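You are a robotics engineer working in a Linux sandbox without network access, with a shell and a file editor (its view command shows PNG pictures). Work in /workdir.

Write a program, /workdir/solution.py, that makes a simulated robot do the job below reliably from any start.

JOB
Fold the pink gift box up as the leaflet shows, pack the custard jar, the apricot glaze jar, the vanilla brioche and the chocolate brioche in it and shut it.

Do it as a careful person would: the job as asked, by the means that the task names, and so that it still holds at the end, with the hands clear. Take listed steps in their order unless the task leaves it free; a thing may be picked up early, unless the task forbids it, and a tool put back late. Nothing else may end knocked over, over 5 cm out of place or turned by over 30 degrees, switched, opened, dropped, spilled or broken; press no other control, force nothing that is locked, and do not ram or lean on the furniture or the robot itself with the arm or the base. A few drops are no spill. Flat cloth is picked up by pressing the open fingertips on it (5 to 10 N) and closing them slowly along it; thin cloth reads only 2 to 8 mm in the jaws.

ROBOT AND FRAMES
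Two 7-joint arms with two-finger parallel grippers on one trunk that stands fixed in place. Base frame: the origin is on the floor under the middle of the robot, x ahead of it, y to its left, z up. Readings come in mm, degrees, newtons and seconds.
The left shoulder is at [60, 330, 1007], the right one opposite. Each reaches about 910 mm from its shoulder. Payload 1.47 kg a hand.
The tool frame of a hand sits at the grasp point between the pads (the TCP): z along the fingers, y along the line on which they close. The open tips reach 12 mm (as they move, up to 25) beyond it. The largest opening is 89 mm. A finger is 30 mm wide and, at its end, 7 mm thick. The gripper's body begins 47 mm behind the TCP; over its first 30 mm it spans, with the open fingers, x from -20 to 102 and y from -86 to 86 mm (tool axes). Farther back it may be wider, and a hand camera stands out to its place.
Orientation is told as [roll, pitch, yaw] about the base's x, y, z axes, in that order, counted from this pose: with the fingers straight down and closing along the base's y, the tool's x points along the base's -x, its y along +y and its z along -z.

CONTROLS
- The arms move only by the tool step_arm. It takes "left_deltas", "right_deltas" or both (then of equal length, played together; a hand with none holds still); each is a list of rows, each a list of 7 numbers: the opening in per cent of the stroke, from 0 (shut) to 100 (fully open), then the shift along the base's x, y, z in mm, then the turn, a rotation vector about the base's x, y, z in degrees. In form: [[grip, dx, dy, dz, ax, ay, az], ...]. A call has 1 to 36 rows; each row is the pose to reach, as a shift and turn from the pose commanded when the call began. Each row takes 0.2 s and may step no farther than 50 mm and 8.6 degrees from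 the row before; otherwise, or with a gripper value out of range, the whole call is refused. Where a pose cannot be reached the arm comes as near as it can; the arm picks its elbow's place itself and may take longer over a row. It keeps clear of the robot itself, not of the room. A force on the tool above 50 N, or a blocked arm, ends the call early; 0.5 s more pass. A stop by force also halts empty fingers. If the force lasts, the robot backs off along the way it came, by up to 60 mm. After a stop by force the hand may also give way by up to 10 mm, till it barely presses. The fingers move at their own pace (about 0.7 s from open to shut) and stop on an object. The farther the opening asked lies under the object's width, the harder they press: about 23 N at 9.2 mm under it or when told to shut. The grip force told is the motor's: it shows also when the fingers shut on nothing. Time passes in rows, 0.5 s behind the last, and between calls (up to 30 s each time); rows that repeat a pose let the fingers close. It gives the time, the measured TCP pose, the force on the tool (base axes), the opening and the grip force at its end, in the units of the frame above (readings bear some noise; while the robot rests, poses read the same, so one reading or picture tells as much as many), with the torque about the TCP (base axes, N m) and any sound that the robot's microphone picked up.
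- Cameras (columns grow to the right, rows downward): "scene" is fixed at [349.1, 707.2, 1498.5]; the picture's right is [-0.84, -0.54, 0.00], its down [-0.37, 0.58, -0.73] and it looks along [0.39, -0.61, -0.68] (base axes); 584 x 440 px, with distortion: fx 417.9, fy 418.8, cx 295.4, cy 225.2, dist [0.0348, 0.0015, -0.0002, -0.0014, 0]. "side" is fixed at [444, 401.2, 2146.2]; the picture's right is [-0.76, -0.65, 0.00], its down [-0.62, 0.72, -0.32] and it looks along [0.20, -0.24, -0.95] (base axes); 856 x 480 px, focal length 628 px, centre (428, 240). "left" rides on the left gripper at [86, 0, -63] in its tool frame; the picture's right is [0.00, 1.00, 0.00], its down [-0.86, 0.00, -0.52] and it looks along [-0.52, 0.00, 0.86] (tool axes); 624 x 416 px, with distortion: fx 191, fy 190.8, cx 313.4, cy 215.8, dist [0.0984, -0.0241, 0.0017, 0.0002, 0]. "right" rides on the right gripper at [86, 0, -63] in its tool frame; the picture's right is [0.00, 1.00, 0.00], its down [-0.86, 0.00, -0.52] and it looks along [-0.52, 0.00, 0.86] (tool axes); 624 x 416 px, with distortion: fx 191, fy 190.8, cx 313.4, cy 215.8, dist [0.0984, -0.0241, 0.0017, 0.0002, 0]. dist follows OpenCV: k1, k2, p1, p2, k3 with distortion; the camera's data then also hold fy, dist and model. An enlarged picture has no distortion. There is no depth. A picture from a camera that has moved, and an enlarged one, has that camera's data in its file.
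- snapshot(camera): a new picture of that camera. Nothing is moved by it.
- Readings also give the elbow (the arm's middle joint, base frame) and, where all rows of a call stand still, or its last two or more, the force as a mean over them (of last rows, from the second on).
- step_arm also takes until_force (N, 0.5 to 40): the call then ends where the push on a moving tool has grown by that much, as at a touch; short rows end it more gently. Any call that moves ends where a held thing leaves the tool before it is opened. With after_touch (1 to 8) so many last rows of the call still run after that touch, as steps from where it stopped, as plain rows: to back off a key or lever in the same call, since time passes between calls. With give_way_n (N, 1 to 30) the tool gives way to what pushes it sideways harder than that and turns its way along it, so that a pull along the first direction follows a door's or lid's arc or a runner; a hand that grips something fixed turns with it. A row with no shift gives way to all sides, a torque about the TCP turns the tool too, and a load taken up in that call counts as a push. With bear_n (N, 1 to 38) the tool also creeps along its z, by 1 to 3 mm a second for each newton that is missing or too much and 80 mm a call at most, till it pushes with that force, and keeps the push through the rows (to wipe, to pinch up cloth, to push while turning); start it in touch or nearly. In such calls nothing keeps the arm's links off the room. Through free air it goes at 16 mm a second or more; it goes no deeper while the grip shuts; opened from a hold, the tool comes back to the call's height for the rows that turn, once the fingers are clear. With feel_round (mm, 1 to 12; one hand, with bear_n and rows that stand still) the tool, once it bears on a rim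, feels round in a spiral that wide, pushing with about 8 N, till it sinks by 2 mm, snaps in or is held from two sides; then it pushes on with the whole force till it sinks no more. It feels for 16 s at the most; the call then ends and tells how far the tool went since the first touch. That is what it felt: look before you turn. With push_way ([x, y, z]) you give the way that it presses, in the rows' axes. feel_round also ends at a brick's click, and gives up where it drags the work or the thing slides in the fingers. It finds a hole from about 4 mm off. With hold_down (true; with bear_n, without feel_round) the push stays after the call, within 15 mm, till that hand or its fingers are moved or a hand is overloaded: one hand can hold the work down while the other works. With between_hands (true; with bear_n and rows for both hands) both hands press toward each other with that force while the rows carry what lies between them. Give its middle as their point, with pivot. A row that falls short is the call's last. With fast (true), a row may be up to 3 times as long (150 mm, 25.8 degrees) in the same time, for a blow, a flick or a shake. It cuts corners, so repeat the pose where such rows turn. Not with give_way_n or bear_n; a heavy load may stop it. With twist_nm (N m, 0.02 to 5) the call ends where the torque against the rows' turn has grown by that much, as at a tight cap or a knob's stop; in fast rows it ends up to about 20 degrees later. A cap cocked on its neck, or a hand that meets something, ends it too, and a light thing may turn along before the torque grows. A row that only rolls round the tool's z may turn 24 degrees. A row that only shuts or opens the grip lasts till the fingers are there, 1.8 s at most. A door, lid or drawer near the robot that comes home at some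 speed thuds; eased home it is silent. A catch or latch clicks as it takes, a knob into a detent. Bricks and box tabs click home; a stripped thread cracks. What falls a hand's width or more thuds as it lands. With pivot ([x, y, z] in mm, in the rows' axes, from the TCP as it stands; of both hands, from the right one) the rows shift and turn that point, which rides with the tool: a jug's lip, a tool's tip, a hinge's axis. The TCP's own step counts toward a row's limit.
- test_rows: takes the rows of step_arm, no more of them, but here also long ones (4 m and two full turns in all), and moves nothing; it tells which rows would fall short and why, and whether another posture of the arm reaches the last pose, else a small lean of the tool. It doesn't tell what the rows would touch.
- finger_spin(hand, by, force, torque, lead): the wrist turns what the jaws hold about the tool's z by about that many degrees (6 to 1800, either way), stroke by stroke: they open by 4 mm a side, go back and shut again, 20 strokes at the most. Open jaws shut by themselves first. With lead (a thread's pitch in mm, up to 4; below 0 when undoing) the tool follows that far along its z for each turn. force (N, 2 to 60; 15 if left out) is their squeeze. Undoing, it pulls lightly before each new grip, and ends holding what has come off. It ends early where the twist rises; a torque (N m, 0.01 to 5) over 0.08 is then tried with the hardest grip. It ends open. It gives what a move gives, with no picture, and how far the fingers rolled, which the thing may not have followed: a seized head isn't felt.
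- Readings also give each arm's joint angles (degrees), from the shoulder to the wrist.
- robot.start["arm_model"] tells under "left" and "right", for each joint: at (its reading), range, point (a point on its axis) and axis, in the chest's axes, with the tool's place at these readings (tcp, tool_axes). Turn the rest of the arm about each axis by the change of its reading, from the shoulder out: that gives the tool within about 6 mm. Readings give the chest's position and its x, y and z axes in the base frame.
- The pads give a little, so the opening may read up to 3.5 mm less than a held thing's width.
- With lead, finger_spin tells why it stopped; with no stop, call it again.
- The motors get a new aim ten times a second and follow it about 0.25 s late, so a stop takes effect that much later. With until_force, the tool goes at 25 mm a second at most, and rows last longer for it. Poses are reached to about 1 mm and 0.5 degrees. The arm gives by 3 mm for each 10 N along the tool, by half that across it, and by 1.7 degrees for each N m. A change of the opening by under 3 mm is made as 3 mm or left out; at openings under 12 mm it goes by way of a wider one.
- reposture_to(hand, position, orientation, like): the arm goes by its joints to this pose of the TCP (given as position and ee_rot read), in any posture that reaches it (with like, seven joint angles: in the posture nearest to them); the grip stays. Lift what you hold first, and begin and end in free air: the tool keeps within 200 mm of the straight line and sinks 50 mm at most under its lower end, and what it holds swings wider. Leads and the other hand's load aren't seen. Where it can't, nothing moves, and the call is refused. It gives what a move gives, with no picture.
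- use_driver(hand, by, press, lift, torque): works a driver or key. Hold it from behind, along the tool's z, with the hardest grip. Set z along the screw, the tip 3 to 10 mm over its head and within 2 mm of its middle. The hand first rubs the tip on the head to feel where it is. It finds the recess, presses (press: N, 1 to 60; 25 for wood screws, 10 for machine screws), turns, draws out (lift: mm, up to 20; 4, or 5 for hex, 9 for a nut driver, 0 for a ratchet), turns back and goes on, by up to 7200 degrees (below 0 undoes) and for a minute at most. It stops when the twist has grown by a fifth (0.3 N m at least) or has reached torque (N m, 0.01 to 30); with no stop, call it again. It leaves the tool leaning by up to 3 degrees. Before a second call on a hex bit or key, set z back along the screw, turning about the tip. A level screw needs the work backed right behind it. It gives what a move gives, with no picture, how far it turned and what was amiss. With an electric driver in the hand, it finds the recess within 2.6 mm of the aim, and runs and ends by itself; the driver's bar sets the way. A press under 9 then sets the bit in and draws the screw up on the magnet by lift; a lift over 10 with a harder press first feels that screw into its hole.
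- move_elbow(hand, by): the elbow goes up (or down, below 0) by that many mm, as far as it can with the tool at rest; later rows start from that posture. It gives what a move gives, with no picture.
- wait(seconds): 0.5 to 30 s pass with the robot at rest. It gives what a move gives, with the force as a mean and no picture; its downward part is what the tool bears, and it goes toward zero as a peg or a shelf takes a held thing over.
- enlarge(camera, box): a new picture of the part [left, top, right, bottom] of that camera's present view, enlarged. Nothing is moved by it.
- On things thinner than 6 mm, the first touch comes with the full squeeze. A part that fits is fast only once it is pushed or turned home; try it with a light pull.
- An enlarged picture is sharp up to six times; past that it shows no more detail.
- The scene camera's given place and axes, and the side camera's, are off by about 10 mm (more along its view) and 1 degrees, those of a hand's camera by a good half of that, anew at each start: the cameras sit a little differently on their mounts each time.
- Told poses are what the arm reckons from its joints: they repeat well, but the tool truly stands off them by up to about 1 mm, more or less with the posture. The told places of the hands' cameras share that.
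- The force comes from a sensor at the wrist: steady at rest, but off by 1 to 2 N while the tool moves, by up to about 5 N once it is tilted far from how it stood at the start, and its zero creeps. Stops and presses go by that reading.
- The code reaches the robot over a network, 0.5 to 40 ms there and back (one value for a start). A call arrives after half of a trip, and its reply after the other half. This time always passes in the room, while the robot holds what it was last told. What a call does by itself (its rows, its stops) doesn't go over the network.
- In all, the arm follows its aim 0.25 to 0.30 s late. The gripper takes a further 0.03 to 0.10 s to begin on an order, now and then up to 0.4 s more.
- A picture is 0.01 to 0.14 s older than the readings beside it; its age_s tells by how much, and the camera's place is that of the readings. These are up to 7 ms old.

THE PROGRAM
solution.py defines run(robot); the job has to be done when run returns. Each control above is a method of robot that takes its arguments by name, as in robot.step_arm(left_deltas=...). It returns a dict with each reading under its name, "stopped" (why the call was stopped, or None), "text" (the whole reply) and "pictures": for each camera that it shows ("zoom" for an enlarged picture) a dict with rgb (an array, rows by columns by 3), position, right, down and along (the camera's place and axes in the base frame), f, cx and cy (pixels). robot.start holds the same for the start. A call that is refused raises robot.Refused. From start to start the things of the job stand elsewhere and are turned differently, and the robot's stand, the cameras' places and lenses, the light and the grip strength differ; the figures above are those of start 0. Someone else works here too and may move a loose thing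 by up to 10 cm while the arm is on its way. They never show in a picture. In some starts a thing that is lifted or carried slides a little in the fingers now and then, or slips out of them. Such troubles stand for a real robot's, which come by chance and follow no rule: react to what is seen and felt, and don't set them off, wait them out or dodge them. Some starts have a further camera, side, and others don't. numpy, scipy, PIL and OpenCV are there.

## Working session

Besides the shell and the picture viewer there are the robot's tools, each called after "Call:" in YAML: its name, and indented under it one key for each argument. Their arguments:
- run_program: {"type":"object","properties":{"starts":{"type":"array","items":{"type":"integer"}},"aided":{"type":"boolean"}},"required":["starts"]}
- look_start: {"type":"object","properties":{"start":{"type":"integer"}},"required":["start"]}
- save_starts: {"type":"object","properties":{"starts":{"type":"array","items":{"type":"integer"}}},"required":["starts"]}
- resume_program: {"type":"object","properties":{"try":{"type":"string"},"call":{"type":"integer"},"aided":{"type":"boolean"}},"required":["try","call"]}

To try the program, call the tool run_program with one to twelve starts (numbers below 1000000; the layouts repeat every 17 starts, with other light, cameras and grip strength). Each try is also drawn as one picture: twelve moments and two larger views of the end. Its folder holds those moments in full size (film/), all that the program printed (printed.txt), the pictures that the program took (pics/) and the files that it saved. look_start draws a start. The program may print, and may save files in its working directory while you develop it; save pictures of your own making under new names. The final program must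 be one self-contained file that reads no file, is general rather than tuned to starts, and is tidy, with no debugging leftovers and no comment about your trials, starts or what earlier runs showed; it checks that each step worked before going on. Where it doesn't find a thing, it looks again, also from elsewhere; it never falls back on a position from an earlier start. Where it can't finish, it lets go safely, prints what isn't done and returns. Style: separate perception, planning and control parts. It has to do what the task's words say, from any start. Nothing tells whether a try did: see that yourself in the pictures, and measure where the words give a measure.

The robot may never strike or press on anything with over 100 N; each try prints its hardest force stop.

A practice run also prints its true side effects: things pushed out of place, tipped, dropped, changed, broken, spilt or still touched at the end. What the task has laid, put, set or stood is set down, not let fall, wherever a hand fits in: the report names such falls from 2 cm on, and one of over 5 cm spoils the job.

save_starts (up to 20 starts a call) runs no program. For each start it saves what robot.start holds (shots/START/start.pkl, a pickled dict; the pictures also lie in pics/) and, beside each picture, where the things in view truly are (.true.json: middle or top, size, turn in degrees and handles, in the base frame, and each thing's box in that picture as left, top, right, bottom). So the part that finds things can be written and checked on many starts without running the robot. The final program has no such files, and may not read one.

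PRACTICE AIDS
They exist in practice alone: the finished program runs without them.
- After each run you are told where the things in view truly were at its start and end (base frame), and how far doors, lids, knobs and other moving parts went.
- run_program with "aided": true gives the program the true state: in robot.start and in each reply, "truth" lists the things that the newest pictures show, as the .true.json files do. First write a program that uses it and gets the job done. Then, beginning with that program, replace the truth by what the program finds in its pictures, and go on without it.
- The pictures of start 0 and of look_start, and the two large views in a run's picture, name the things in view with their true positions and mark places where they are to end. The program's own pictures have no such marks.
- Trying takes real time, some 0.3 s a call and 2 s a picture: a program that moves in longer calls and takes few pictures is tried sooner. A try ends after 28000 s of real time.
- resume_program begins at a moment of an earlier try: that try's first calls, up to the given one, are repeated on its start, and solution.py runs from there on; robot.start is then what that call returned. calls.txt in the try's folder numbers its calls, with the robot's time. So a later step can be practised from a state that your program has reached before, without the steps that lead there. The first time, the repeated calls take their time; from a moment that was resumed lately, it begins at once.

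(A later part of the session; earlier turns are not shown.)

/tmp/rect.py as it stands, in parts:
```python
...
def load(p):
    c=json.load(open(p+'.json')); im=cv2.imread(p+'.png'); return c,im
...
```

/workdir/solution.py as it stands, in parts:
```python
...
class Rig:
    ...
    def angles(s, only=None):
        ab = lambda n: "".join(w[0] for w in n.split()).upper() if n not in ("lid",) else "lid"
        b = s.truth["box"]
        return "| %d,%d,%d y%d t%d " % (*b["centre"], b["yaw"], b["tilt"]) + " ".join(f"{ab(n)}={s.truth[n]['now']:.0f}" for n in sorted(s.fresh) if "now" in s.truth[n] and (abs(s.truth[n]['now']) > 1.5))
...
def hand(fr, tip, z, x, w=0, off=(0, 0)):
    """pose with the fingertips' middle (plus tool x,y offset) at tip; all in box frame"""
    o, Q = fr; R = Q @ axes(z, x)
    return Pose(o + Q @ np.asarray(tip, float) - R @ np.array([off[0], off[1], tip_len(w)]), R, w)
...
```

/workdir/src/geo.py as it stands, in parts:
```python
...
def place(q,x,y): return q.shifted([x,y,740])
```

```bash
cd /workdir; ls runs/044_start0/pics | grep png | tr '\n' ' '; echo; ls runs/037_start0/pics | grep png | tr '\n' ' '; cat shots/0/pics/000_left.json; echo; python3 - <<'E'
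import pickle,json,numpy as np
for i in range(17):
    s=pickle.load(open(f'shots/{i}/start.pkl','rb'))
    t=json.load(open(f'shots/{i}/pics/000_scene.true.json'))
    t=t if isinstance(t,list) else t['things']
    b=[x for x in t if x['name']=='pink gift box'][0]
    c=s['pictures']['scene']
    print(i,list(s['pictures']),b['centre'],b.get('size'),np.round(c['position']),np.round(c['along'],2),c['rgb'].shape,round(c['f']),s['chest position'] if 'chest position' in s else [k for k in s if 'chest' in k], s['pictures']['left']['rgb'].shape, round(s['pictures']['left']['f']))
print(list(s.keys())); print(list(c.keys())); print([ (x['name']) for x in t])
E
```

```text
424_scene.png 426_zoom.png 427_right.png 428_left.png 433_zoom.png 434_right.png 435_left.png 436_side.png 437_scene.png 440_zoom.png 441_right.png 443_zoom.png 444_right.png 446_zoom.png 447_right.png 450_zoom.png 451_right.png 453_zoom.png 454_right.png 456_zoom.png 457_right.png 462_zoom.png 463_right.png 465_zoom.png 466_right.png 472_zoom.png 473_right.png 474_left.png 475_side.png 476_scene.png 478_zoom.png 479_right.png 480_left.png 481_side.png 482_scene.png 
315_scene.png 324_zoom.png 327_zoom.png 332_zoom.png 334_zoom.png 336_zoom.png 338_zoom.png 340_zoom.png 342_zoom.png 345_zoom.png 348_zoom.png 356_zoom.png 357_right.png 358_left.png 359_side.png 360_scene.png {"position": [364.1, 106.7, 1087.5], "right": [-0.0005, 1.0, 0.0004], "down": [0.855, 0.0002, 0.5185], "along": [0.5186, 0.0006, -0.855], "f": 191.0, "cx": 313.4, "cy": 215.8, "fy": 190.8, "dist": [0.0984, -0.0241, 0.0017, 0.0002, 0], "model": "radial", "age_s": 0.036}
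0 ['scene', 'right', 'left', 'side'] [562.0, 131.0, 741.0] [206.0, 128.0, 3.0] [ 349.  707. 1498.] [ 0.39 -0.61 -0.68] (440, 584, 3) 418 [-0.1, 0.0, 1007.1] (416, 624, 3) 191
1 ['scene', 'right', 'left', 'side'] [588.0, 241.0, 741.0] [206.0, 128.0, 3.0] [ 429.  814. 1449.] [ 0.26 -0.72 -0.64] (440, 584, 3) 441 [-0.1, -0.0, 1007.1] (416, 624, 3) 191
2 ['scene', 'right', 'left', 'side'] [510.0, 241.0, 741.0] [206.0, 128.0, 3.0] [ 410.  903. 1335.] [ 0.17 -0.81 -0.57] (440, 584, 3) 466 [0.0, -0.0, 1006.9] (416, 624, 3) 191
3 ['scene', 'right', 'left', 'side'] [534.0, 247.0, 741.0] [206.0, 128.0, 3.0] [ 405. 1145. 1677.] [ 0.21 -0.73 -0.65] (440, 584, 3) 592 [-0.2, -0.0, 1007.0] (416, 624, 3) 191
4 ['scene', 'right', 'left', 'side'] [569.0, 332.0, 741.0] [206.0, 128.0, 3.0] [ 503. 1035. 1837.] [ 0.11 -0.61 -0.78] (440, 584, 3) 561 [-0.0, 0.1, 1007.0] (416, 624, 3) 191
5 ['scene', 'right', 'left', 'side'] [575.0, 218.0, 741.0] [206.0, 128.0, 3.0] [ 393.  801. 1419.] [ 0.33 -0.68 -0.65] (440, 584, 3) 398 [0.0, -0.0, 1006.9] (416, 624, 3) 191
6 ['scene', 'right', 'left', 'side'] [511.0, 21.0, 741.0] [206.0, 128.0, 3.0] [ 178.  589. 1457.] [ 0.42 -0.59 -0.69] (440, 584, 3) 475 [-0.0, 0.2, 1006.9] (416, 624, 3) 191
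7 ['scene', 'right', 'left', 'side'] [467.0, 119.0, 741.0] [206.0, 128.0, 3.0] [ -92. 1322. 1708.] [ 0.41 -0.73 -0.54] (440, 584, 3) 592 [0.1, 0.0, 1007.0] (416, 624, 3) 191
8 ['scene', 'right', 'left', 'side'] [523.0, 218.0, 741.0] [206.0, 128.0, 3.0] [ 321.  708. 1920.] [ 0.25 -0.49 -0.84] (440, 584, 3) 516 [0.1, -0.1, 1007.1] (416, 624, 3) 191
9 ['scene', 'right', 'left', 'side'] [594.0, 304.0, 741.0] [206.0, 128.0, 3.0] [ 652. -581. 1494.] [-0.11  0.73 -0.67] (440, 584, 3) 450 [0.1, 0.1, 1006.9] (416, 624, 3) 191
10 ['scene', 'right', 'left', 'side'] [525.0, 111.0, 741.0] [206.0, 128.0, 3.0] [ 277.  727. 1368.] [ 0.35 -0.74 -0.57] (440, 584, 3) 473 [0.0, -0.0, 1006.9] (416, 624, 3) 191
11 ['scene', 'right', 'left', 'side'] [550.0, 340.0, 741.0] [206.0, 128.0, 3.0] [ 134. -618. 1657.] [ 0.38  0.66 -0.65] (440, 584, 3) 592 [-0.0, 0.0, 1006.8] (416, 624, 3) 191
12 ['scene', 'right', 'left', 'side'] [475.0, 268.0, 741.0] [206.0, 128.0, 3.0] [ 183.  783. 1529.] [ 0.38 -0.54 -0.75] (440, 584, 3) 572 [0.1, -0.1, 1007.1] (416, 624, 3) 191
13 ['scene', 'right', 'left', 'side'] [526.0, 304.0, 741.0] [206.0, 128.0, 3.0] [ 290.  681. 1573.] [ 0.34 -0.48 -0.8 ] (440, 584, 3) 443 [-0.2, 0.2, 1006.8] (416, 624, 3) 191
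14 ['scene', 'right', 'left', 'side'] [520.0, 262.0, 741.0] [206.0, 128.0, 3.0] [ 469. 1165. 1638.] [ 0.11 -0.78 -0.62] (440, 584, 3) 587 [-0.1, -0.0, 1007.1] (416, 624, 3) 191
15 ['scene', 'right', 'left', 'side'] [552.0, 134.0, 741.0] [206.0, 128.0, 3.0] [ 469. -465. 1627.] [ 0.15  0.49 -0.86] (440, 584, 3) 460 [-0.0, 0.1, 1007.0] (416, 624, 3) 191
16 ['scene', 'right', 'left', 'side'] [447.0, 350.0, 741.0] [206.0, 128.0, 3.0] [ 315. -590. 1890.] [ 0.14  0.56 -0.81] (440, 584, 3) 592 [-0.1, 0.0, 1007.0] (416, 624, 3) 191
['stopped', 'text', 'time', 'left_position', 'left_ee_rot', 'left_wrist_force', 'left_ft_torque', 'left_opening', 'left_gripper_force', 'left_joint angles', 'left_elbow', 'right_position', 'right_ee_rot', 'right_wrist_force', 'right_ft_torque', 'right_opening', 'right_gripper_force', 'right_joint angles', 'right_elbow', 'chest position', 'chest axes', 'pictures', 'arm_model']
['position', 'right', 'down', 'along', 'f', 'cx', 'cy', 'fy', 'dist', 'model', 'age_s', 'rgb']
['pink gift box', 'custard jar', 'pink gift box inside', 'apricot glaze jar', 'vanilla brioche', 'chocolate brioche', 'small serving board', 'pink gift box right outer wall', 'pink gift box right wall top', 'pink gift box right front ear', 'pink gift box right inner wall', 'pink gift box right back ear', 'pink gift box front wall', 'pink gift box back wall', 'pink gift box right lid wing', 'pink gift box lid']
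```

View /workdir/runs/044_start0/film.png

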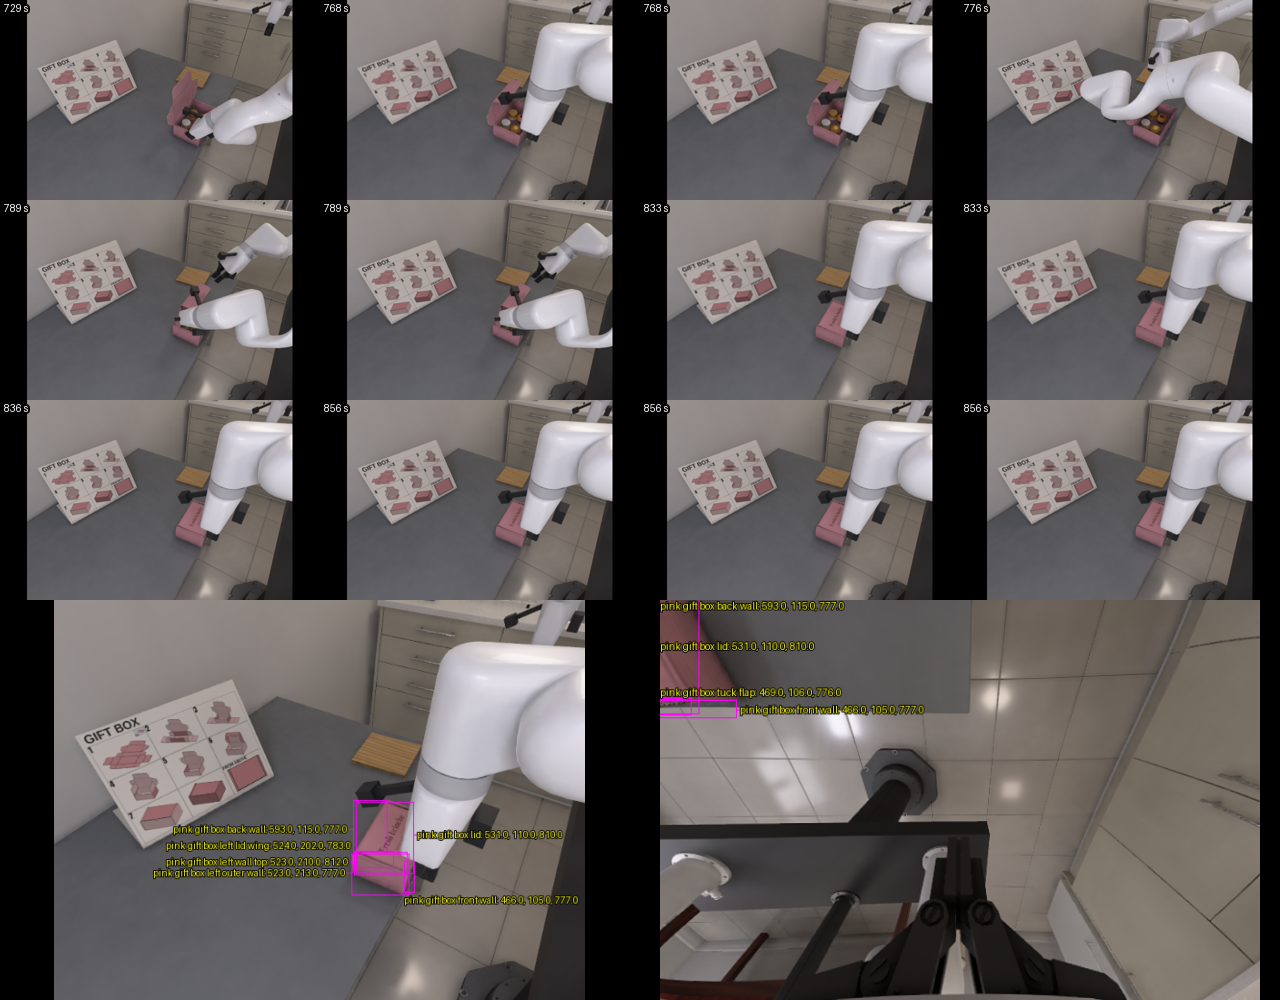

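```bash
cd /workdir; python3 - <<'E'
import cv2,numpy as np
f=['runs/044_start0/pics/433_zoom.png','runs/044_start0/pics/434_right.png','runs/037_start0/pics/356_zoom.png','runs/044_start0/pics/478_zoom.png']
im=[cv2.imread(x) for x in f]; print([i.shape for i in im])
im=[cv2.resize(i,(int(i.shape[1]*480/i.shape[0]),480)) for i in im]
r1=np.hstack(im[:2]); r2=np.hstack(im[2:]); w=max(r1.shape[1],r2.shape[1])
pad=lambda r:np.pad(r,((0,0),(0,w-r.shape[1]),(0,0)))
cv2.imwrite('view/s.png',np.vstack([pad(r1),pad(r2)]))
E
cat runs/044_start0/pics/433_zoom.json
```

```text
[(443, 584, 3), (416, 624, 3), (443, 584, 3), (443, 584, 3)]
{"position": [349.1, 707.2, 1498.5], "right": [-0.8427, -0.5384, 0.0], "down": [-0.3687, 0.5771, -0.7287], "along": [0.3924, -0.6141, -0.6848], "f": 1175.5, "cx": 106.6, "cy": 157.6, "age_s": 0.113}
```

View /workdir/view/s.png

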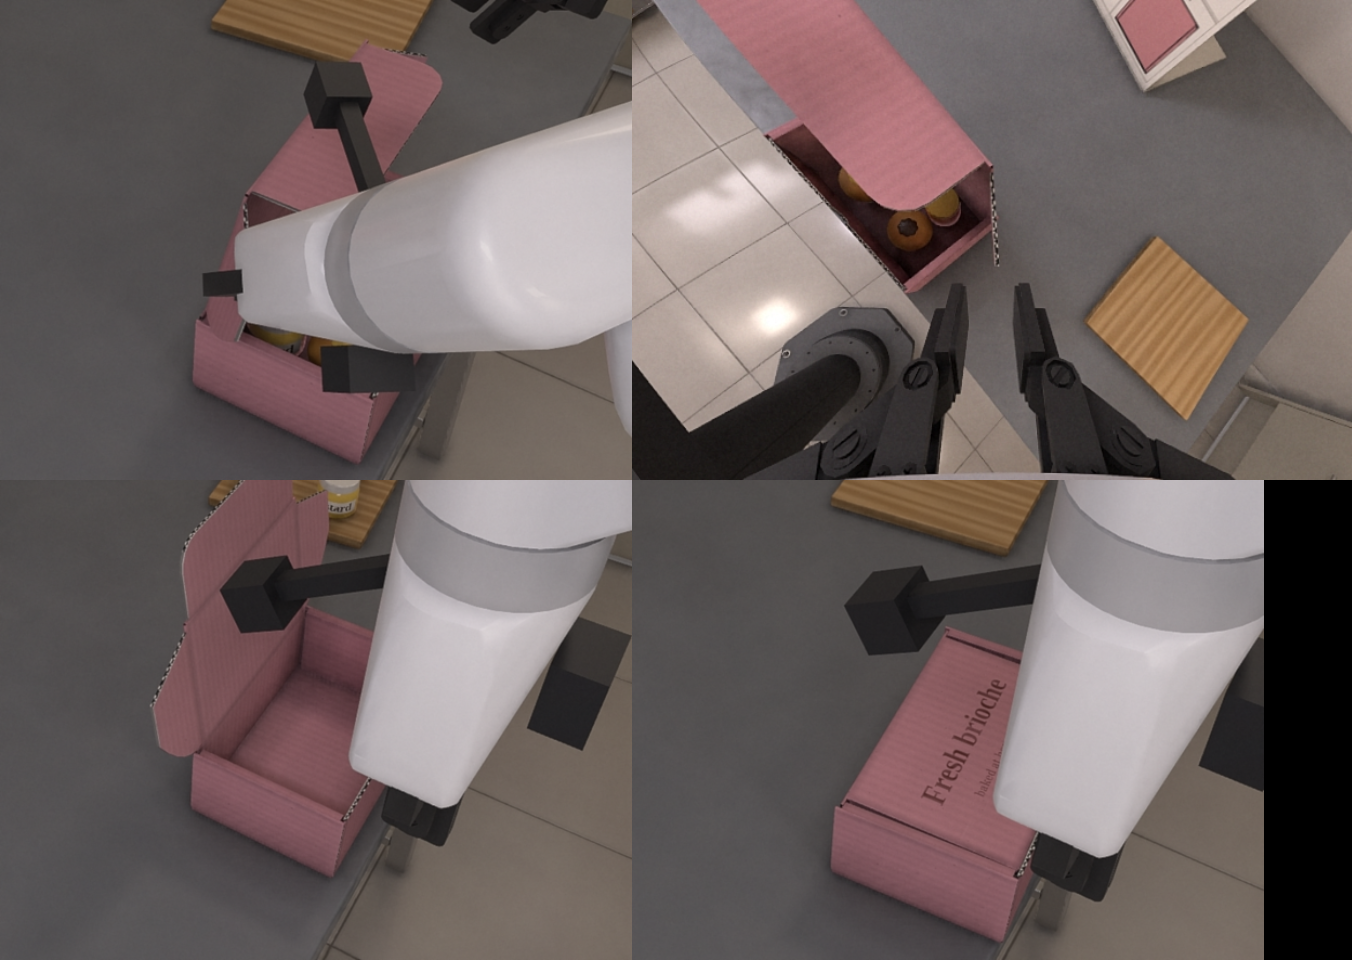

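```bash
cd /workdir
mkdir -p parts; cat > parts/1_geometry.py <<'E'
"""Fold the pink gift box, pack two jars and two brioches in it and shut it.

Parts: geometry and the model of the box, perception, planning, control, the steps of the job.
Lengths are in mm, angles in degrees, forces in N.  The box's own frame has its origin on the
table under the middle of the bottom panel, u toward the lid, v to the left and z up.
"""
import cv2
import numpy as np
from scipy.spatial.transform import Rotation

# ======================================================================================
# Geometry
# ======================================================================================

LEFT, RIGHT = 1, -1
SIDES = (LEFT, RIGHT)
NAME = {LEFT: "left", RIGHT: "right"}
UP = np.array([0.0, 0.0, 1.0])
TOOL_DOWN = np.diag([-1.0, 1.0, -1.0])


class Trouble(Exception):
    """A step did not come out as it should."""


def cos(deg):
    return np.cos(np.radians(deg))


def sin(deg):
    return np.sin(np.radians(deg))


def vec(*values):
    return np.array(values, float)


def unit(v):
    v = np.asarray(v, float)
    return v / np.linalg.norm(v)


def wrap(deg):
    return (deg + 180.0) % 360.0 - 180.0


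def rot(axis, deg):
    x, y, z = unit(axis)
    k = np.array([[0, -z, y], [z, 0, -x], [-y, x, 0]])
    return np.eye(3) + sin(deg) * k + (1 - cos(deg)) * k @ k


def from_rotvec(deg):
    return Rotation.from_rotvec(np.radians(deg)).as_matrix()


def to_rotvec(matrix):
    return np.degrees(Rotation.from_matrix(matrix).as_rotvec())


def axes(z, x):
    """The right-handed axes with this z, and an x as near as can be to the given one."""
    z, x = unit(z), np.asarray(x, float)
    x = unit(x - z * (x @ z))
    return np.column_stack([x, np.cross(z, x), z])


def lean(azimuth, deg):
    """The direction that points down and by deg toward the azimuth."""
    return vec(cos(azimuth) * sin(deg), sin(azimuth) * sin(deg), -cos(deg))


def sweep(first, last, step):
    return np.linspace(first, last, int(abs(last - first) / step) + 2)


def lookup(table, x):
    """The row of a table, interpolated at x in its first column."""
    columns = np.array(table, float).T
    return [np.interp(x, columns[0], column) for column in columns[1:]]


def tip_length(opening):
    """How far the fingertips reach beyond the TCP."""
    return 55 * np.cos(np.arcsin((opening / 2 - 9) / 55)) - 29.9


class Pose:
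    """Place, axes and opening of a hand."""

    def __init__(self, p, R, w):
        self.p, self.R, self.w = np.array(p, float), np.array(R, float), float(w)

    def shifted(self, d):
        return Pose(self.p + np.asarray(d, float), self.R, self.w)

    def opened(self, w):
        return Pose(self.p, self.R, w)

    def turned(self, axis, deg, about):
        turn = rot(axis, deg)
        return Pose(about + turn @ (self.p - about), turn @ self.R, self.w)

    def backed(self, distance):
        return self.shifted(-distance * self.R[:, 2])


class Frame:
    """An upright frame on the table."""

    def __init__(self, x, y, z, yaw):
        self.o, self.yaw, self.R = vec(x, y, z), yaw, rot(UP, yaw)

    def point(self, p):
        return np.asarray(p, float) @ self.R.T + self.o

    def local(self, p):
        return (np.asarray(p, float) - self.o) @ self.R

    def pose(self, q):
        return Pose(self.point(q.p), self.R @ q.R, q.w)

    def local_pose(self, q):
        return Pose(self.local(q.p), self.R.T @ q.R, q.w)


# ======================================================================================
# The box: panels of the flat blank and how they hinge
# ======================================================================================

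CARD = 3.0
MID = CARD / 2


def rectangle(u0, u1, v0, v1):
    return [(u0, v0), (u1, v0), (u1, v1), (u0, v1)]


def mirrored(outline, ku, kv):
    return [(ku * u, kv * v) for u, v in outline]


def blank_panels():
    """name: (parent, point on the hinge, direction away from it, outline), parents first."""
    ear = [(66, 100), (66, 154), (70, 158.5), (116, 158.5), (129.5, 134), (132, 100)]
    wing = [(136.5, 92), (138, 100), (143, 112), (152, 124), (168, 139), (189, 152.5), (229, 152.5), (251, 92)]
    tuck = [(258, 87), (300, 87), (311, 84), (319, 76), (322, 65)]
    inner = [(-60.5, 181.5), (60.5, 181.5), (58, 250), (-58, 250)]
    panels = {
        "bottom": (None, None, None, rectangle(-64, 64, -103, 103)),
        "front": ("bottom", (-64, 0), (-1, 0), rectangle(-134, -64, -100, 100)),
        "back": ("bottom", (64, 0), (1, 0), rectangle(64, 134, -100, 100)),
        "lid": ("back", (134, 0), (1, 0), rectangle(134, 258, -92, 92)),
        "tuck": ("lid", (258, 0), (1, 0), tuck + mirrored(tuck[::-1], 1, -1)),
    }
    for s in SIDES:
        out = (0, s)
        panels["front ear", s] = ("front", (0, 100 * s), out, mirrored(ear, -1, s))
        panels["back ear", s] = ("back", (0, 100 * s), out, mirrored(ear, 1, s))
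        panels["wing", s] = ("lid", (0, 92 * s), out, mirrored(wing, 1, s))
        panels["outer", s] = ("bottom", (0, 103 * s), out, mirrored(rectangle(-64.5, 64.5, 103, 174.5), 1, s))
        panels["top", s] = (("outer", s), (0, 174.5 * s), out, mirrored(rectangle(-61, 61, 174.5, 181.5), 1, s))
        panels["inner", s] = (("top", s), (0, 181.5 * s), out, mirrored(inner, 1, s))
    return panels


PANELS = blank_panels()


def panel_frames(folds):
    """Rotation and shift of each panel from the flat blank, for these fold angles."""
    frames = {}
    for name, (parent, hinge, away, _) in PANELS.items():
        if parent is None:
            frames[name] = (np.eye(3), np.zeros(3))
        elif not folds.get(name):
            frames[name] = frames[parent]
        else:
            turn, pivot = rot((away[1], -away[0], 0), folds[name]), vec(*hinge, MID)
            R, t = frames[parent]
            frames[name] = (R @ turn, R @ (pivot - turn @ pivot) + t)
    return frames


class Box:
    """What is known of the box: its place ("x", "y", "z", "yaw") and each panel's fold angle."""

    def __init__(self, values):
        self.values = dict(values)

    def __getitem__(self, key):
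        return self.values.get(key, 0.0)

    def but(self, changes):
        return Box({**self.values, **changes})

    def at(self, frame):
        return self.but({"x": frame.o[0], "y": frame.o[1], "yaw": frame.yaw})

    @property
    def frame(self):
        return Frame(self["x"], self["y"], self["z"], self["yaw"])

    def frames(self):
        """Rotation and shift of each panel from the flat blank into the base frame."""
        f = self.frame
        return {name: (f.R @ R, f.point(t)) for name, (R, t) in panel_frames(self.values).items()}

    def corners(self):
        return np.vstack([np.array([(u, v, MID) for u, v in PANELS[name][3]]) @ R.T + t
                          for name, (R, t) in self.frames().items()])
E
python3 - <<'E'
import pickle,json,numpy as np,cv2,glob
for i in range(17):
    s=pickle.load(open(f'/workdir/shots/{i}/start.pkl','rb'))
    names=set()
    for f in glob.glob(f'/workdir/shots/{i}/pics/*.true.json'):
        t=json.load(open(f)); t=t if isinstance(t,list) else t['things']
        names|={x['name'] for x in t if not x['name'].startswith('pink')}
    o=f"{i} n={len(names)} "
    for c in ('scene','left','right'):
        a=cv2.GaussianBlur(s['pictures'][c]['rgb'].astype(np.float32),(0,0),1); S=a.sum(2)
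        m=(a[...,0]+a[...,2]-2*a[...,1])/(S+30); m0=np.median(m); pk=m-m0>0.08
        r=a[pk].mean(0)
        o+=f"| {m0:.3f} sd{1.48*np.median(abs(m-m0)):.3f} pk{np.percentile(m[pk]-m0,50):.3f} {np.round(r).astype(int)} "
    print(o)
print(names)
E
```

```text
0 n=4 | 0.012 sd0.006 pk0.115 [146 101 105] | 0.013 sd0.009 pk0.114 [152 109 118] | 0.015 sd0.008 pk0.117 [173 120 125] 
1 n=5 | 0.017 sd0.007 pk0.115 [179 125 133] | 0.014 sd0.009 pk0.113 [204 148 160] | 0.011 sd0.009 pk0.117 [152 109 118] 
2 n=4 | 0.016 sd0.009 pk0.111 [155 114 126] | 0.018 sd0.013 pk0.111 [180 124 129] | 0.003 sd0.010 pk0.115 [147 112 125] 
3 n=5 | 0.006 sd0.008 pk0.116 [137  99 106] | 0.001 sd0.010 pk0.115 [148 110 120] | -0.004 sd0.010 pk0.117 [163 122 131] 
4 n=5 | 0.016 sd0.008 pk0.111 [162 123 141] | 0.010 sd0.008 pk0.116 [157 114 123] | 0.007 sd0.009 pk0.117 [147 110 124] 
5 n=5 | 0.012 sd0.009 pk0.111 [150 114 129] | 0.006 sd0.007 pk0.115 [155 114 123] | 0.002 sd0.010 pk0.116 [154 115 127] 
6 n=5 | 0.008 sd0.007 pk0.113 [163 119 127] | 0.009 sd0.011 pk0.114 [175 128 138] | -0.004 sd0.008 pk0.120 [165 120 126] 
7 n=5 | 0.009 sd0.006 pk0.113 [146 106 113] | 0.000 sd0.010 pk0.116 [162 114 116] | 0.004 sd0.008 pk0.120 [133  95 100] 
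8 n=5 | 0.005 sd0.008 pk0.111 [158 120 133] | 0.013 sd0.010 pk0.114 [150 108 116] | 0.012 sd0.010 pk0.115 [138 104 120] 
9 n=5 | 0.006 sd0.008 pk0.115 [135  99 108] | 0.008 sd0.008 pk0.117 [139  99 106] | 0.005 sd0.009 pk0.119 [122  88  96] 
10 n=5 | 0.004 sd0.010 pk0.116 [161 118 127] | -0.010 sd0.010 pk0.117 [149 111 115] | 0.008 sd0.009 pk0.119 [143 102 108] 
11 n=4 | -0.002 sd0.007 pk0.115 [158 117 125] | 0.008 sd0.009 pk0.115 [160 117 127] | 0.006 sd0.008 pk0.132 [136  84  75] 
12 n=5 | 0.014 sd0.009 pk0.112 [158 115 127] | 0.010 sd0.008 pk0.113 [152 113 124] | 0.005 sd0.009 pk0.116 [144 107 118] 
13 n=5 | 0.023 sd0.007 pk0.112 [162 115 126] | 0.014 sd0.009 pk0.115 [134  95 103] | 0.006 sd0.009 pk0.118 [150 107 113] 
14 n=4 | 0.012 sd0.009 pk0.114 [174 126 137] | 0.022 sd0.008 pk0.116 [150 102 108] | 0.015 sd0.007 pk0.126 [142  86  75] 
15 n=4 | 0.005 sd0.007 pk0.116 [152 110 116] | 0.011 sd0.009 pk0.116 [152 107 112] | 0.003 sd0.010 pk0.117 [144 107 118] 
16 n=5 | -0.002 sd0.007 pk0.116 [139 106 116] | 0.004 sd0.011 pk0.114 [142 105 115] | 0.011 sd0.008 pk0.117 [162 115 122] 
{'custard jar', 'chocolate brioche', 'vanilla brioche', 'apricot glaze jar', 'small serving board'}
```

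```bash
cd /workdir; cat > parts/2_perception.py <<'E'


# ======================================================================================
# Perception: pictures
# ======================================================================================

PINK = 0.055


def sample(image, pixels):
    """The image's values at these (column, row) places, of any shape."""
    flat = np.asarray(pixels, np.float32).reshape(-1, 2)
    padded = np.pad(flat, ((0, -len(flat) % 256), (0, 0))).reshape(-1, 256, 2)
    values = cv2.remap(image, padded, None, cv2.INTER_LINEAR, borderMode=cv2.BORDER_REPLICATE)
    return values.reshape(-1, *image.shape[2:])[:len(flat)].reshape(pixels.shape[:-1] + image.shape[2:])


class View:
    """One picture with its camera.  A mount is the camera's shift and turn off its told place."""

    def __init__(self, camera, picture, mount=np.zeros(6)):
        self.camera = camera
        self.rgb = np.asarray(picture["rgb"], np.float32)
        self.size = vec(self.rgb.shape[1], self.rgb.shape[0])
        self.told_p = np.array(picture["position"], float)
        self.told_R = axes(picture["along"], picture["right"])
        self.focal = vec(picture["f"], picture.get("fy") or picture["f"])
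        self.centre = vec(picture["cx"], picture["cy"])
        self.dist = np.array(picture.get("dist") if picture.get("dist") is not None else np.zeros(5), float)
        self.set_mount(mount)
        self.smooth = cv2.GaussianBlur(self.rgb, (0, 0), 0.8)
        self.light = self.smooth.sum(axis=2)
        magenta = self.smooth[..., 0] + self.smooth[..., 2] - 2 * self.smooth[..., 1]
        ratio = magenta / (self.light + 30)
        plain = ratio[(ratio < PINK) & (self.light > 150)]
        self.magenta = magenta - np.float32(np.median(plain) if plain.size else 0) * self.light
        self.pink = self.magenta / (self.light + 30)
        self.hidden = np.zeros(self.light.shape, np.float32)
        if camera in NAME.values():
            self.hide_own_fingers()

    def set_mount(self, mount):
        self.p = self.told_p + self.told_R @ mount[:3]
        self.R = self.told_R @ from_rotvec(mount[3:])

    def depth(self, points):
        return (points - self.p) @ self.R[:, 2]

    def project(self, points):
        c = (np.asarray(points, float) - self.p) @ self.R
        n = c[..., :2] / np.maximum(c[..., 2:], 1.0)
        x, y, r2 = n[..., 0], n[..., 1], np.minimum((n ** 2).sum(axis=-1), 4.0)
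        k1, k2, p1, p2, k3 = self.dist
        tangential = np.stack([2 * p1 * x * y + p2 * (r2 + 2 * x * x), p1 * (r2 + 2 * y * y) + 2 * p2 * x * y], -1)
        return (n * (1 + r2 * (k1 + r2 * (k2 + r2 * k3)))[..., None] + tangential) * self.focal + self.centre

    def shows(self, points, margin=3):
        """Which points lie in the picture and are not hidden by the robot."""
        px = self.project(points)
        inside = (px > margin).all(axis=-1) & (px < self.size - 1 - margin).all(axis=-1)
        return inside & (self.depth(points) > 25) & (sample(self.hidden, np.clip(px, -9, 9999)) < 0.1)

    def hide_own_fingers(self):
        dark = cv2.morphologyEx((self.smooth.max(axis=2) < 62).astype(np.uint8), cv2.MORPH_OPEN, np.ones((5, 5)))
        dark[:int(0.55 * self.size[1])] = 0
        self.hidden[cv2.dilate(dark, np.ones((9, 9))) > 0] = 1
        self.hidden[int(0.93 * self.size[1]):] = 1

    def hide_balls(self, balls):
        """Leave out what lies behind these (x, y, z, radius) balls."""
        for ball in balls:
            away = np.linalg.norm(ball[:3] - self.p)
            if away > ball[3] and self.depth(ball[:3]) > 0.25 * away:
                ring = axes(ball[:3] - self.p, self.R[:, 0] + 0.3 * self.R[:, 1])
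                turn = np.arange(0, 360, 30)
                rim = ball[:3] + ball[3] * (np.outer(cos(turn), ring[:, 0]) + np.outer(sin(turn), ring[:, 1]))
                cv2.fillPoly(self.hidden, [np.clip(self.project(rim), -3000, 3000).astype(np.int32)], 1)

    def from_above(self, image, xs, ys, z):
        """The image laid on a level plane, and which of its cells the picture shows."""
        grid = np.stack(np.broadcast_arrays(xs[:, None], ys[None, :], z), axis=-1).astype(float)
        return sample(image, np.clip(self.project(grid), -9, 9999)), self.shows(grid)


# ======================================================================================
# Perception: the box, by its pink outline
# ======================================================================================

def outline_samples(step=7.0):
    """For each panel: points along its outline, their outward normals, and which lie on a hinge."""
    samples = {}
    for name, (_, hinge, away, outline) in PANELS.items():
        corners, points, normals = np.array(outline, float), [], []
        for a, b in zip(corners, np.roll(corners, -1, axis=0)):
            count = max(1, int(round(np.linalg.norm(b - a) / step)))
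            normal = unit([b[1] - a[1], a[0] - b[0]])
            points += [a + (b - a) * (i + 0.5) / count for i in range(count)]
            normals += [normal * np.sign(normal @ (a - corners.mean(axis=0)))] * count
        points = np.array(points)
        hinges = [panel[1:3] for other, panel in PANELS.items() if panel[0] and name in (other, panel[0])]
        hinged = np.any([abs((points - h) @ d) < 0.1 for h, d in hinges], axis=0)
        samples[name] = (points, np.array(normals), hinged)
    return samples


SAMPLES = outline_samples()
SAMPLE_PANEL = np.concatenate([[i] * len(s[0]) for i, s in enumerate(SAMPLES.values())])
SAMPLE_AT, SAMPLE_OUT, SAMPLE_HINGED = (np.concatenate([s[k] for s in SAMPLES.values()]) for k in range(3))


def outline_points(frames, eye):
    """The outline samples in the base frame, on the faces turned to the eye, and their directions."""
    R = np.array([f[0] for f in frames.values()])[SAMPLE_PANEL]
    t = np.array([f[1] for f in frames.values()])[SAMPLE_PANEL]
    middle = np.einsum("nij,nj->ni", R[:, :, :2], SAMPLE_AT) + MID * R[:, :, 2] + t
    out = np.einsum("nij,nj->ni", R[:, :, :2], SAMPLE_OUT)
    along = np.cross(R[:, :, 2], out)
    face = R[:, :, 2] * np.sign(((eye - middle) * R[:, :, 2]).sum(axis=1))[:, None]
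    grazing = np.cross(along, eye - middle)
    grazing *= (np.sign((grazing * out).sum(axis=1)) / np.linalg.norm(grazing, axis=1))[:, None]
    return middle + MID * np.where(SAMPLE_HINGED[:, None], grazing, face), along, out


def silhouette(view, box, scale=1.0):
    """The pixels that the box would cover."""
    mask = np.zeros((int(view.size[1] * scale), int(view.size[0] * scale)), np.uint8)
    points = outline_points(box.frames(), view.p)[0]
    pixels = np.clip((view.project(points) + 0.5) * scale - 0.5, -3000, 3000)
    ahead = view.depth(points) > 15
    for i in range(len(PANELS)):
        own = (SAMPLE_PANEL == i) & ahead
        if own.sum() > 2:
            cv2.fillPoly(mask, [np.round(pixels[own] * 8).astype(np.int32)], 1, shift=3)
    return mask


def find_edges(view, box, reach):
    """Look, within reach mm of the box's outline, for where the pink ends.

    Gives the samples expected to show, their normals in the picture, and the edges (nan: none).
    """
    points, along, out = outline_points(box.frames(), view.p)
    pixels = view.project(points)
    normal = (view.project(points + along) - pixels) @ np.array([[0.0, 1.0], [-1.0, 0.0]])
    length = np.linalg.norm(normal, axis=1) + 1e-9
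    outward = ((view.project(points + out) - pixels) * normal).sum(axis=1) / length
    normal *= (np.sign(outward) / length)[:, None]
    pixel = view.depth(points) / view.focal[0]
    cover, spots = silhouette(view, box).astype(np.float32), np.clip(pixels, -9, 9999)
    free = sum(sample(cover, spots + k * normal) for k in (2.5, 5.0)) < 0.1
    solid = sample(cover, spots - 4.0 * normal) > 0.9
    index = np.flatnonzero(free & solid & view.shows(points, 6) & (abs(outward) * pixel > 0.12))
    if not len(index):
        return index, np.zeros((0, 2)), np.zeros((0, 2))
    pixels, normal, span = pixels[index], normal[index], np.clip(reach / pixel[index], 2.5, 40)
    steps = np.arange(-np.ceil(span.max()) - 3, np.ceil(span.max()) + 4)
    line = pixels[:, None] + steps[None, :, None] * normal[:, None]
    magenta, pink, hidden = (sample(image, line) for image in (view.magenta, view.pink, view.hidden))
    drop = magenta[:, :-2] - magenta[:, 2:]
    before, fall, after = drop[:, 1:-3], drop[:, 2:-2], drop[:, 3:-1]
    edge = ((fall >= before) & (fall > after) & (fall > 0.25 * magenta[:, :-6]) & (pink[:, :-6] > PINK)
            & (pink[:, 6:] < PINK) & (hidden[:, 6:] < 0.1) & (abs(steps[3:-3]) <= span[:, None]))
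    best, rows = np.where(edge, abs(steps[3:-3]), 999).argmin(axis=1), np.arange(len(index))
    a, b, c = before[rows, best], fall[rows, best], after[rows, best]
    offset = steps[3:-3][best] + 0.5 * (c - a) / np.maximum(2 * b - a - c, 1e-6)
    return index, normal, pixels + normal * np.where(edge[rows, best], offset, np.nan)[:, None]


def fit_box(views, box, doubt, mounts=None, reaches=(25, 18, 12, 8, 5, 4, 3, 3)):
    """Fit the values named in doubt (with how far each may be off) to the pink outline.

    With mounts, those of the views' cameras are fitted too, in place.
    """
    keys = list(doubt)
    cameras = sorted({view.camera for view in views}) if mounts is not None else []
    spread = np.r_[[doubt[k] for k in keys], [x for c in cameras for x in MOUNT_DOUBT[c]]]
    prior = np.r_[[box[k] for k in keys], np.zeros(6 * len(cameras))]
    x = np.r_[prior[:len(keys)], [m for c in cameras for m in mounts[c]]]

    def unpack(values):
        for i, camera in enumerate(cameras):
            mounts[camera] = values[len(keys) + 6 * i:][:6].copy()
        for view in views if cameras else []:
            view.set_mount(mounts[view.camera])
        return box.but(dict(zip(keys, values)))

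    def misses(values, matches):
        frames = unpack(values).frames()
        return np.concatenate([
            ((view.project(outline_points(frames, view.p)[0][index]) - edges) * normal).sum(axis=1)
            for view, (index, normal, edges) in zip(views, matches)])

    for reach in reaches:
        matches = [find_edges(view, unpack(x), reach) for view in views]
        matches = [tuple(part[np.isfinite(m[2][:, 0])] for part in m) for m in matches]
        miss = misses(x, matches)
        if len(miss) < 12:
            break
        slope = np.column_stack([(misses(x + 0.05 * e, matches) - miss) / 0.05 for e in np.eye(len(x))])
        step = np.zeros(len(x))
        for _ in range(4):
            weight = 1 / (1 + ((miss + slope @ step) / (reach / 4)) ** 2) / (reach / 3) ** 2
            step = -np.linalg.solve(slope.T @ (weight[:, None] * slope) + np.diag(spread ** -2.0),
                                    slope.T @ (weight * miss) + (x - prior) / spread ** 2)
        x = x + step
    return unpack(x)


MOUNT_DOUBT = {"left": [5] * 3 + [0.6] * 3, "right": [5] * 3 + [0.6] * 3, "scene": [15] * 3 + [1.2] * 3}


def agreement(views, box, panels=None, within=3.0):
    """The share of the outline (of these panels) that is found where it is expected, and its count."""
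    wanted = [i for i, name in enumerate(PANELS) if panels is None or name in panels]
    found = []
    for view in views:
        index, _, edges = find_edges(view, box, within)
        found += list(np.isfinite(edges[np.isin(SAMPLE_PANEL[index], wanted), 0]))
    return (np.mean(found) if found else 0.0), len(found)


def mismatch(views, box, scale=0.5):
    """The share of the box's pixels in which the pictures and the model differ about pink."""
    wrong = area = 0.0
    for view in views:
        model = silhouette(view, box, scale)
        shape = model.shape[::-1]
        seen = cv2.resize(view.hidden, shape, interpolation=cv2.INTER_AREA) < 0.1
        pink = cv2.resize(view.pink, shape, interpolation=cv2.INTER_AREA) > PINK
        wrong += (seen & (pink != (model > 0))).sum()
        area += (seen & (pink | (model > 0))).sum()
    return wrong / max(area, 1.0)


def best_fold(views, box, panel, angles):
    """Of these angles for one fold, the one that explains the pictures best."""
    return min(angles, key=lambda a: mismatch(views, box.but({panel: a}), 1.0) + 1e-5 * abs(a - box[panel]))


def search_flat_blank(views, heights):
    """Where the flat blank lies, at its best match over all places, turns and these heights."""
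    cell, best = 6.0, (-np.inf, None)
    xs, ys, around = np.arange(-150, 1350, cell), np.arange(-800, 1100, cell), int(350 / cell)
    shapes = {}
    for yaw in range(-180, 180, 4):
        shape = np.zeros((2 * around + 1,) * 2, np.uint8)
        for panel in PANELS.values():
            corners = np.array(panel[3]) @ rot(UP, yaw)[:2, :2].T / cell + around
            cv2.fillPoly(shape, [np.round(corners[:, ::-1]).astype(np.int32)], 1)
        shapes[yaw] = (2.0 * shape - cv2.dilate(shape, np.ones((9, 9)))).astype(np.float32)
    for z in heights:
        laid = [view.from_above(view.pink, xs, ys, z + CARD) for view in views]
        votes = sum(np.where(pink > PINK, 1.0, -1.0) * seen for pink, seen in laid).astype(np.float32)
        for yaw, shape in shapes.items():
            _, score, _, (j, i) = cv2.minMaxLoc(cv2.matchTemplate(votes, shape, cv2.TM_CCORR))
            if score > best[0]:
                best = (score, Box({"x": xs[i + around], "y": ys[j + around], "z": z, "yaw": yaw}))
    return best[1]
E
cat > /tmp/t1.py <<'E'
import pickle,json,time,sys
exec(open('/workdir/parts/1_geometry.py').read()); exec(open('/workdir/parts/2_perception.py').read())
def truth(i):
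    t=json.load(open(f'/workdir/shots/{i}/pics/000_scene.true.json')); t=t if isinstance(t,list) else t['things']
    return {x['name']:x for x in t}
for i in range(17):
    s=pickle.load(open(f'/workdir/shots/{i}/start.pkl','rb')); t0=time.time()
    V=[View(c,s['pictures'][c]) for c in ('scene','left','right')]
    b=search_flat_blank(V,np.arange(660,840,30)); t1=time.time()
    T=truth(i)['pink gift box']; e=lambda b:np.round([b['x']-T['centre'][0],b['y']-T['centre'][1],b['z']-740,wrap(b['yaw']-90-T['yaw'])],1)
    M={c:np.zeros(6) for c in MOUNT_DOUBT}
    b2=fit_box(V,b,dict(x=50,y=50,z=50,yaw=10),M,(40,30,25,18,12,8,5,4,3,3))
    print(i,e(b),e(b2),[("%.2f/%d"%agreement([v],b2)) for v in V],round(t1-t0,1),round(time.time()-t1,1))
E
python3 /tmp/t1.py
```

```text
0 [  2. -13.  10.   2.] [-3.3  0.   2.7  0.1] ['0.99/267', '0.98/265', '0.99/206'] 1.0 0.3
1 [-6. -3. 10.  0.] [-0.6 -3.1  5.1 -0.5] ['0.99/264', '0.97/219', '0.98/244'] 0.8 0.3
2 [ 18.   3. -20.   0.] [ 3.3 -3.2  0.4 -0.1] ['0.99/271', '1.00/225', '0.97/176'] 0.8 0.3
3 [-6. -3. 10.  1.] [ 0.1 -2.2 -0.6  0.1] ['0.99/269', '0.96/245', '0.95/218'] 0.8 0.3
4 [ 19.   8. -20.  -2.] [-1.5 -3.5  7.6 -0.3] ['0.99/267', '0.99/232', '0.98/195'] 0.8 0.3
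5 [-5. -4. 10. -1.] [-7.7  0.7  9.9 -0.1] ['0.99/269', '0.98/262', '1.00/155'] 0.8 0.3
6 [ -7. -11.  10.   1.] [-5.9 -2.7  6.5 -0.6] ['0.98/271', '0.98/260', '0.98/131'] 0.8 0.3
7 [ -5. -13.  10.  -2.] [-0.1 -1.7 -5.1 -0.4] ['0.99/267', '0.99/234', '1.00/120'] 0.8 0.3
8 [ 5. -4. 10. -2.] [-1.4 -1.6  5.   0.3] ['0.97/268', '0.97/234', '0.99/135'] 0.8 0.3
9 [ -6. -24.  10.   2.] [-4.8 -4.5  5.8  0.1] ['0.99/266', '0.95/243', '0.96/156'] 0.8 0.3
10 [-3. -5. 10. -1.] [-1.8 -1.2  3.3 -0.2] ['0.99/267', '0.98/255', '0.98/237'] 0.8 0.3
11 [  8.  12. -20.   1.] [-6.4  3.2  6.2 -0.1] ['0.97/268', '0.99/267', '0.00/0'] 0.8 0.3
12 [-1.  0. 10.  0.] [-1.4 -0.6  6.4 -0.2] ['0.99/270', '0.99/268', '0.97/193'] 0.8 0.3
13 [  2.   0. -20.   1.] [-7.3 -4.4  0.9  0.4] ['0.93/269', '0.96/265', '0.96/169'] 0.8 0.3
14 [ 2. -6. 10.  0.] [-6.4 -1.4  0.6  0.3] ['0.99/269', '0.98/237', '0.00/0'] 0.8 0.3
15 [ 12.   2. -20.   2.] [-2.9 -6.1  0.5  0.4] ['0.85/268', '0.96/265', '0.98/239'] 0.8 0.3
16 [ -3. -10.  10.  -2.] [-2.2 -7.4 -0.4 -0. ] ['0.57/268', '0.98/252', '0.99/142'] 0.8 0.3
```

```bash
cd /workdir; grep -h -i -E "reach|body|other arm|posture" runs/*/printed.txt | cut -c1-330 | awk '!s[substr($0,1,60)]++' | head -20; grep -h "stopped in" runs/*/printed.txt | cut -c1-260 | sed 's/row [0-9]*/row N/' | sort | uniq -c | sort -rn | head -12; python3 - <<'E'
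import pickle,numpy as np
s=pickle.load(open('/workdir/shots/0/start.pkl','rb')); print(s['arm_model']['right'])
E
```

```text
every row is in reach
   ! right hand out of reach, approached as far as the arm can: row 12 (row 12: joint 2, 7 at its end (1 is at the shoulder); short by 18.0 mm and 7.0 degrees)
cams out 0 every row is in reach
cams out 20 every row is in reach
cams fwd 0 every row is in reach
cams fwd 20 every row is in reach
cams fwd 35 every row is in reach
   ! left hand out of reach, approached as far as the arm can: row 4 (row 4: the arm is stretched; short by 7.0 mm and 0.0 degrees)
    if "out of reach" in r["text"]: raise RuntimeError("out of reach")
RuntimeError: out of reach
right hand would fall short: row 9, 10, 11, 12, 13, 14, 15, 16, 17, 18, 19, 20, 21, 22, 23, 24, 25, 26, 27, 28, 29, 30 (row 9: the arm would meet the other arm; short by 18.0 mm and 174.0 degrees; no clear posture reaches the last pose from here)
right lean52 az60 cam-1: y0:220(robot's body) y100:ok y200:ok y300:ok
right lean50 az0 cam0: y0:180(robot's body) y100:180(robot's body) y200:320(robot's body) y300:ok
right lean50 az30 cam0: y0:200(robot's body) y100:200(robot's body) y200:200(robot's body) y300:ok
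right lean50 az60 cam0: y0:220(he shoulder)) y100:200(robot's body) y200:220(robot's body) y300:ok
right lean70 az45 cam0: y0:300(he shoulder)) y100:380(robot's body) y200:480(he shoulder)) y300:400(robot's body)
right lean70 az70 cam0: y0:220(robot's body) y100:220(robot's body) y200:260(he shoulder)) y300:300(he shoulder))
left lean50 az-30 cam0: y200:360(he shoulder)) y300:300(robot's body) y400:220(robot's body) y500:180(robot's body)
left lean50 az-60 cam0: y200:300(robot's body) y300:240(robot's body) y400:200(robot's body) y500:ok
left lean70 az-45 cam0: y200:360(robot's body) y300:300(robot's body) y400:220(robot's body) y500:ok
     15    ! stopped in row N (left hand): the held thing left the tool; the commanded pose is now the measured one
      1    ! stops so far: 1, the hardest at 50 N | stopped in row N (right hand): the held thing left the tool; the commanded pose is now the measured one
      1    ! stops so far: 1, the hardest at 50 N | stopped in row N (right hand): the force on the tool passed its limit at 50 N (the readings are from after the stop); the commanded pose is now the measured one
      1    ! stopped in row N (right hand): the force on the tool changed by as much as was asked; the commanded pose now lies on the row's line, as far along as the tool got
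      1    ! stopped in row N (left hand): the force on the tool changed by as much as was asked; the commanded pose now lies on the row's line, as far along as the tool got
{'at': [73.83, -44.53, -40.52, 123.54, -27.21, 92.8, -139.0], 'range': [[-175.0, 175.0], [-116.0, 118.0], [-175.0, 175.0], [-3.0, 181.0], [-175.0, 175.0], [-95.0, 178.0], [-175.0, 175.0]], 'point': [[60.0, -330.0, 0.0], [60.0, -330.0, 0.0], [2.8, -527.3, 208.9], [43.4, -509.5, 236.9], [322.2, -314.1, 323.0], [322.2, -314.1, 323.0], [379.8, -264.2, 226.1]], 'axis': [[0.0, 0.0, 1.0], [-0.9604, 0.2786, 0.0], [-0.1953, -0.6735, 0.7129], [-0.6011, 0.6566, 0.4556], [0.7538, 0.6551, 0.0504], [-0.6559, 0.7548, -0.0013], [0.002, 0.0001, -1.0]], 'slides': [False, False, False, False, False, False, False], 'tcp': [380.1, -264.2, 76.3], 'tool_axes': [[-1.0, 0.0002, -0.002], [0.0002, 1.0, 0.0001], [0.002, 0.0001, -1.0]]}
```

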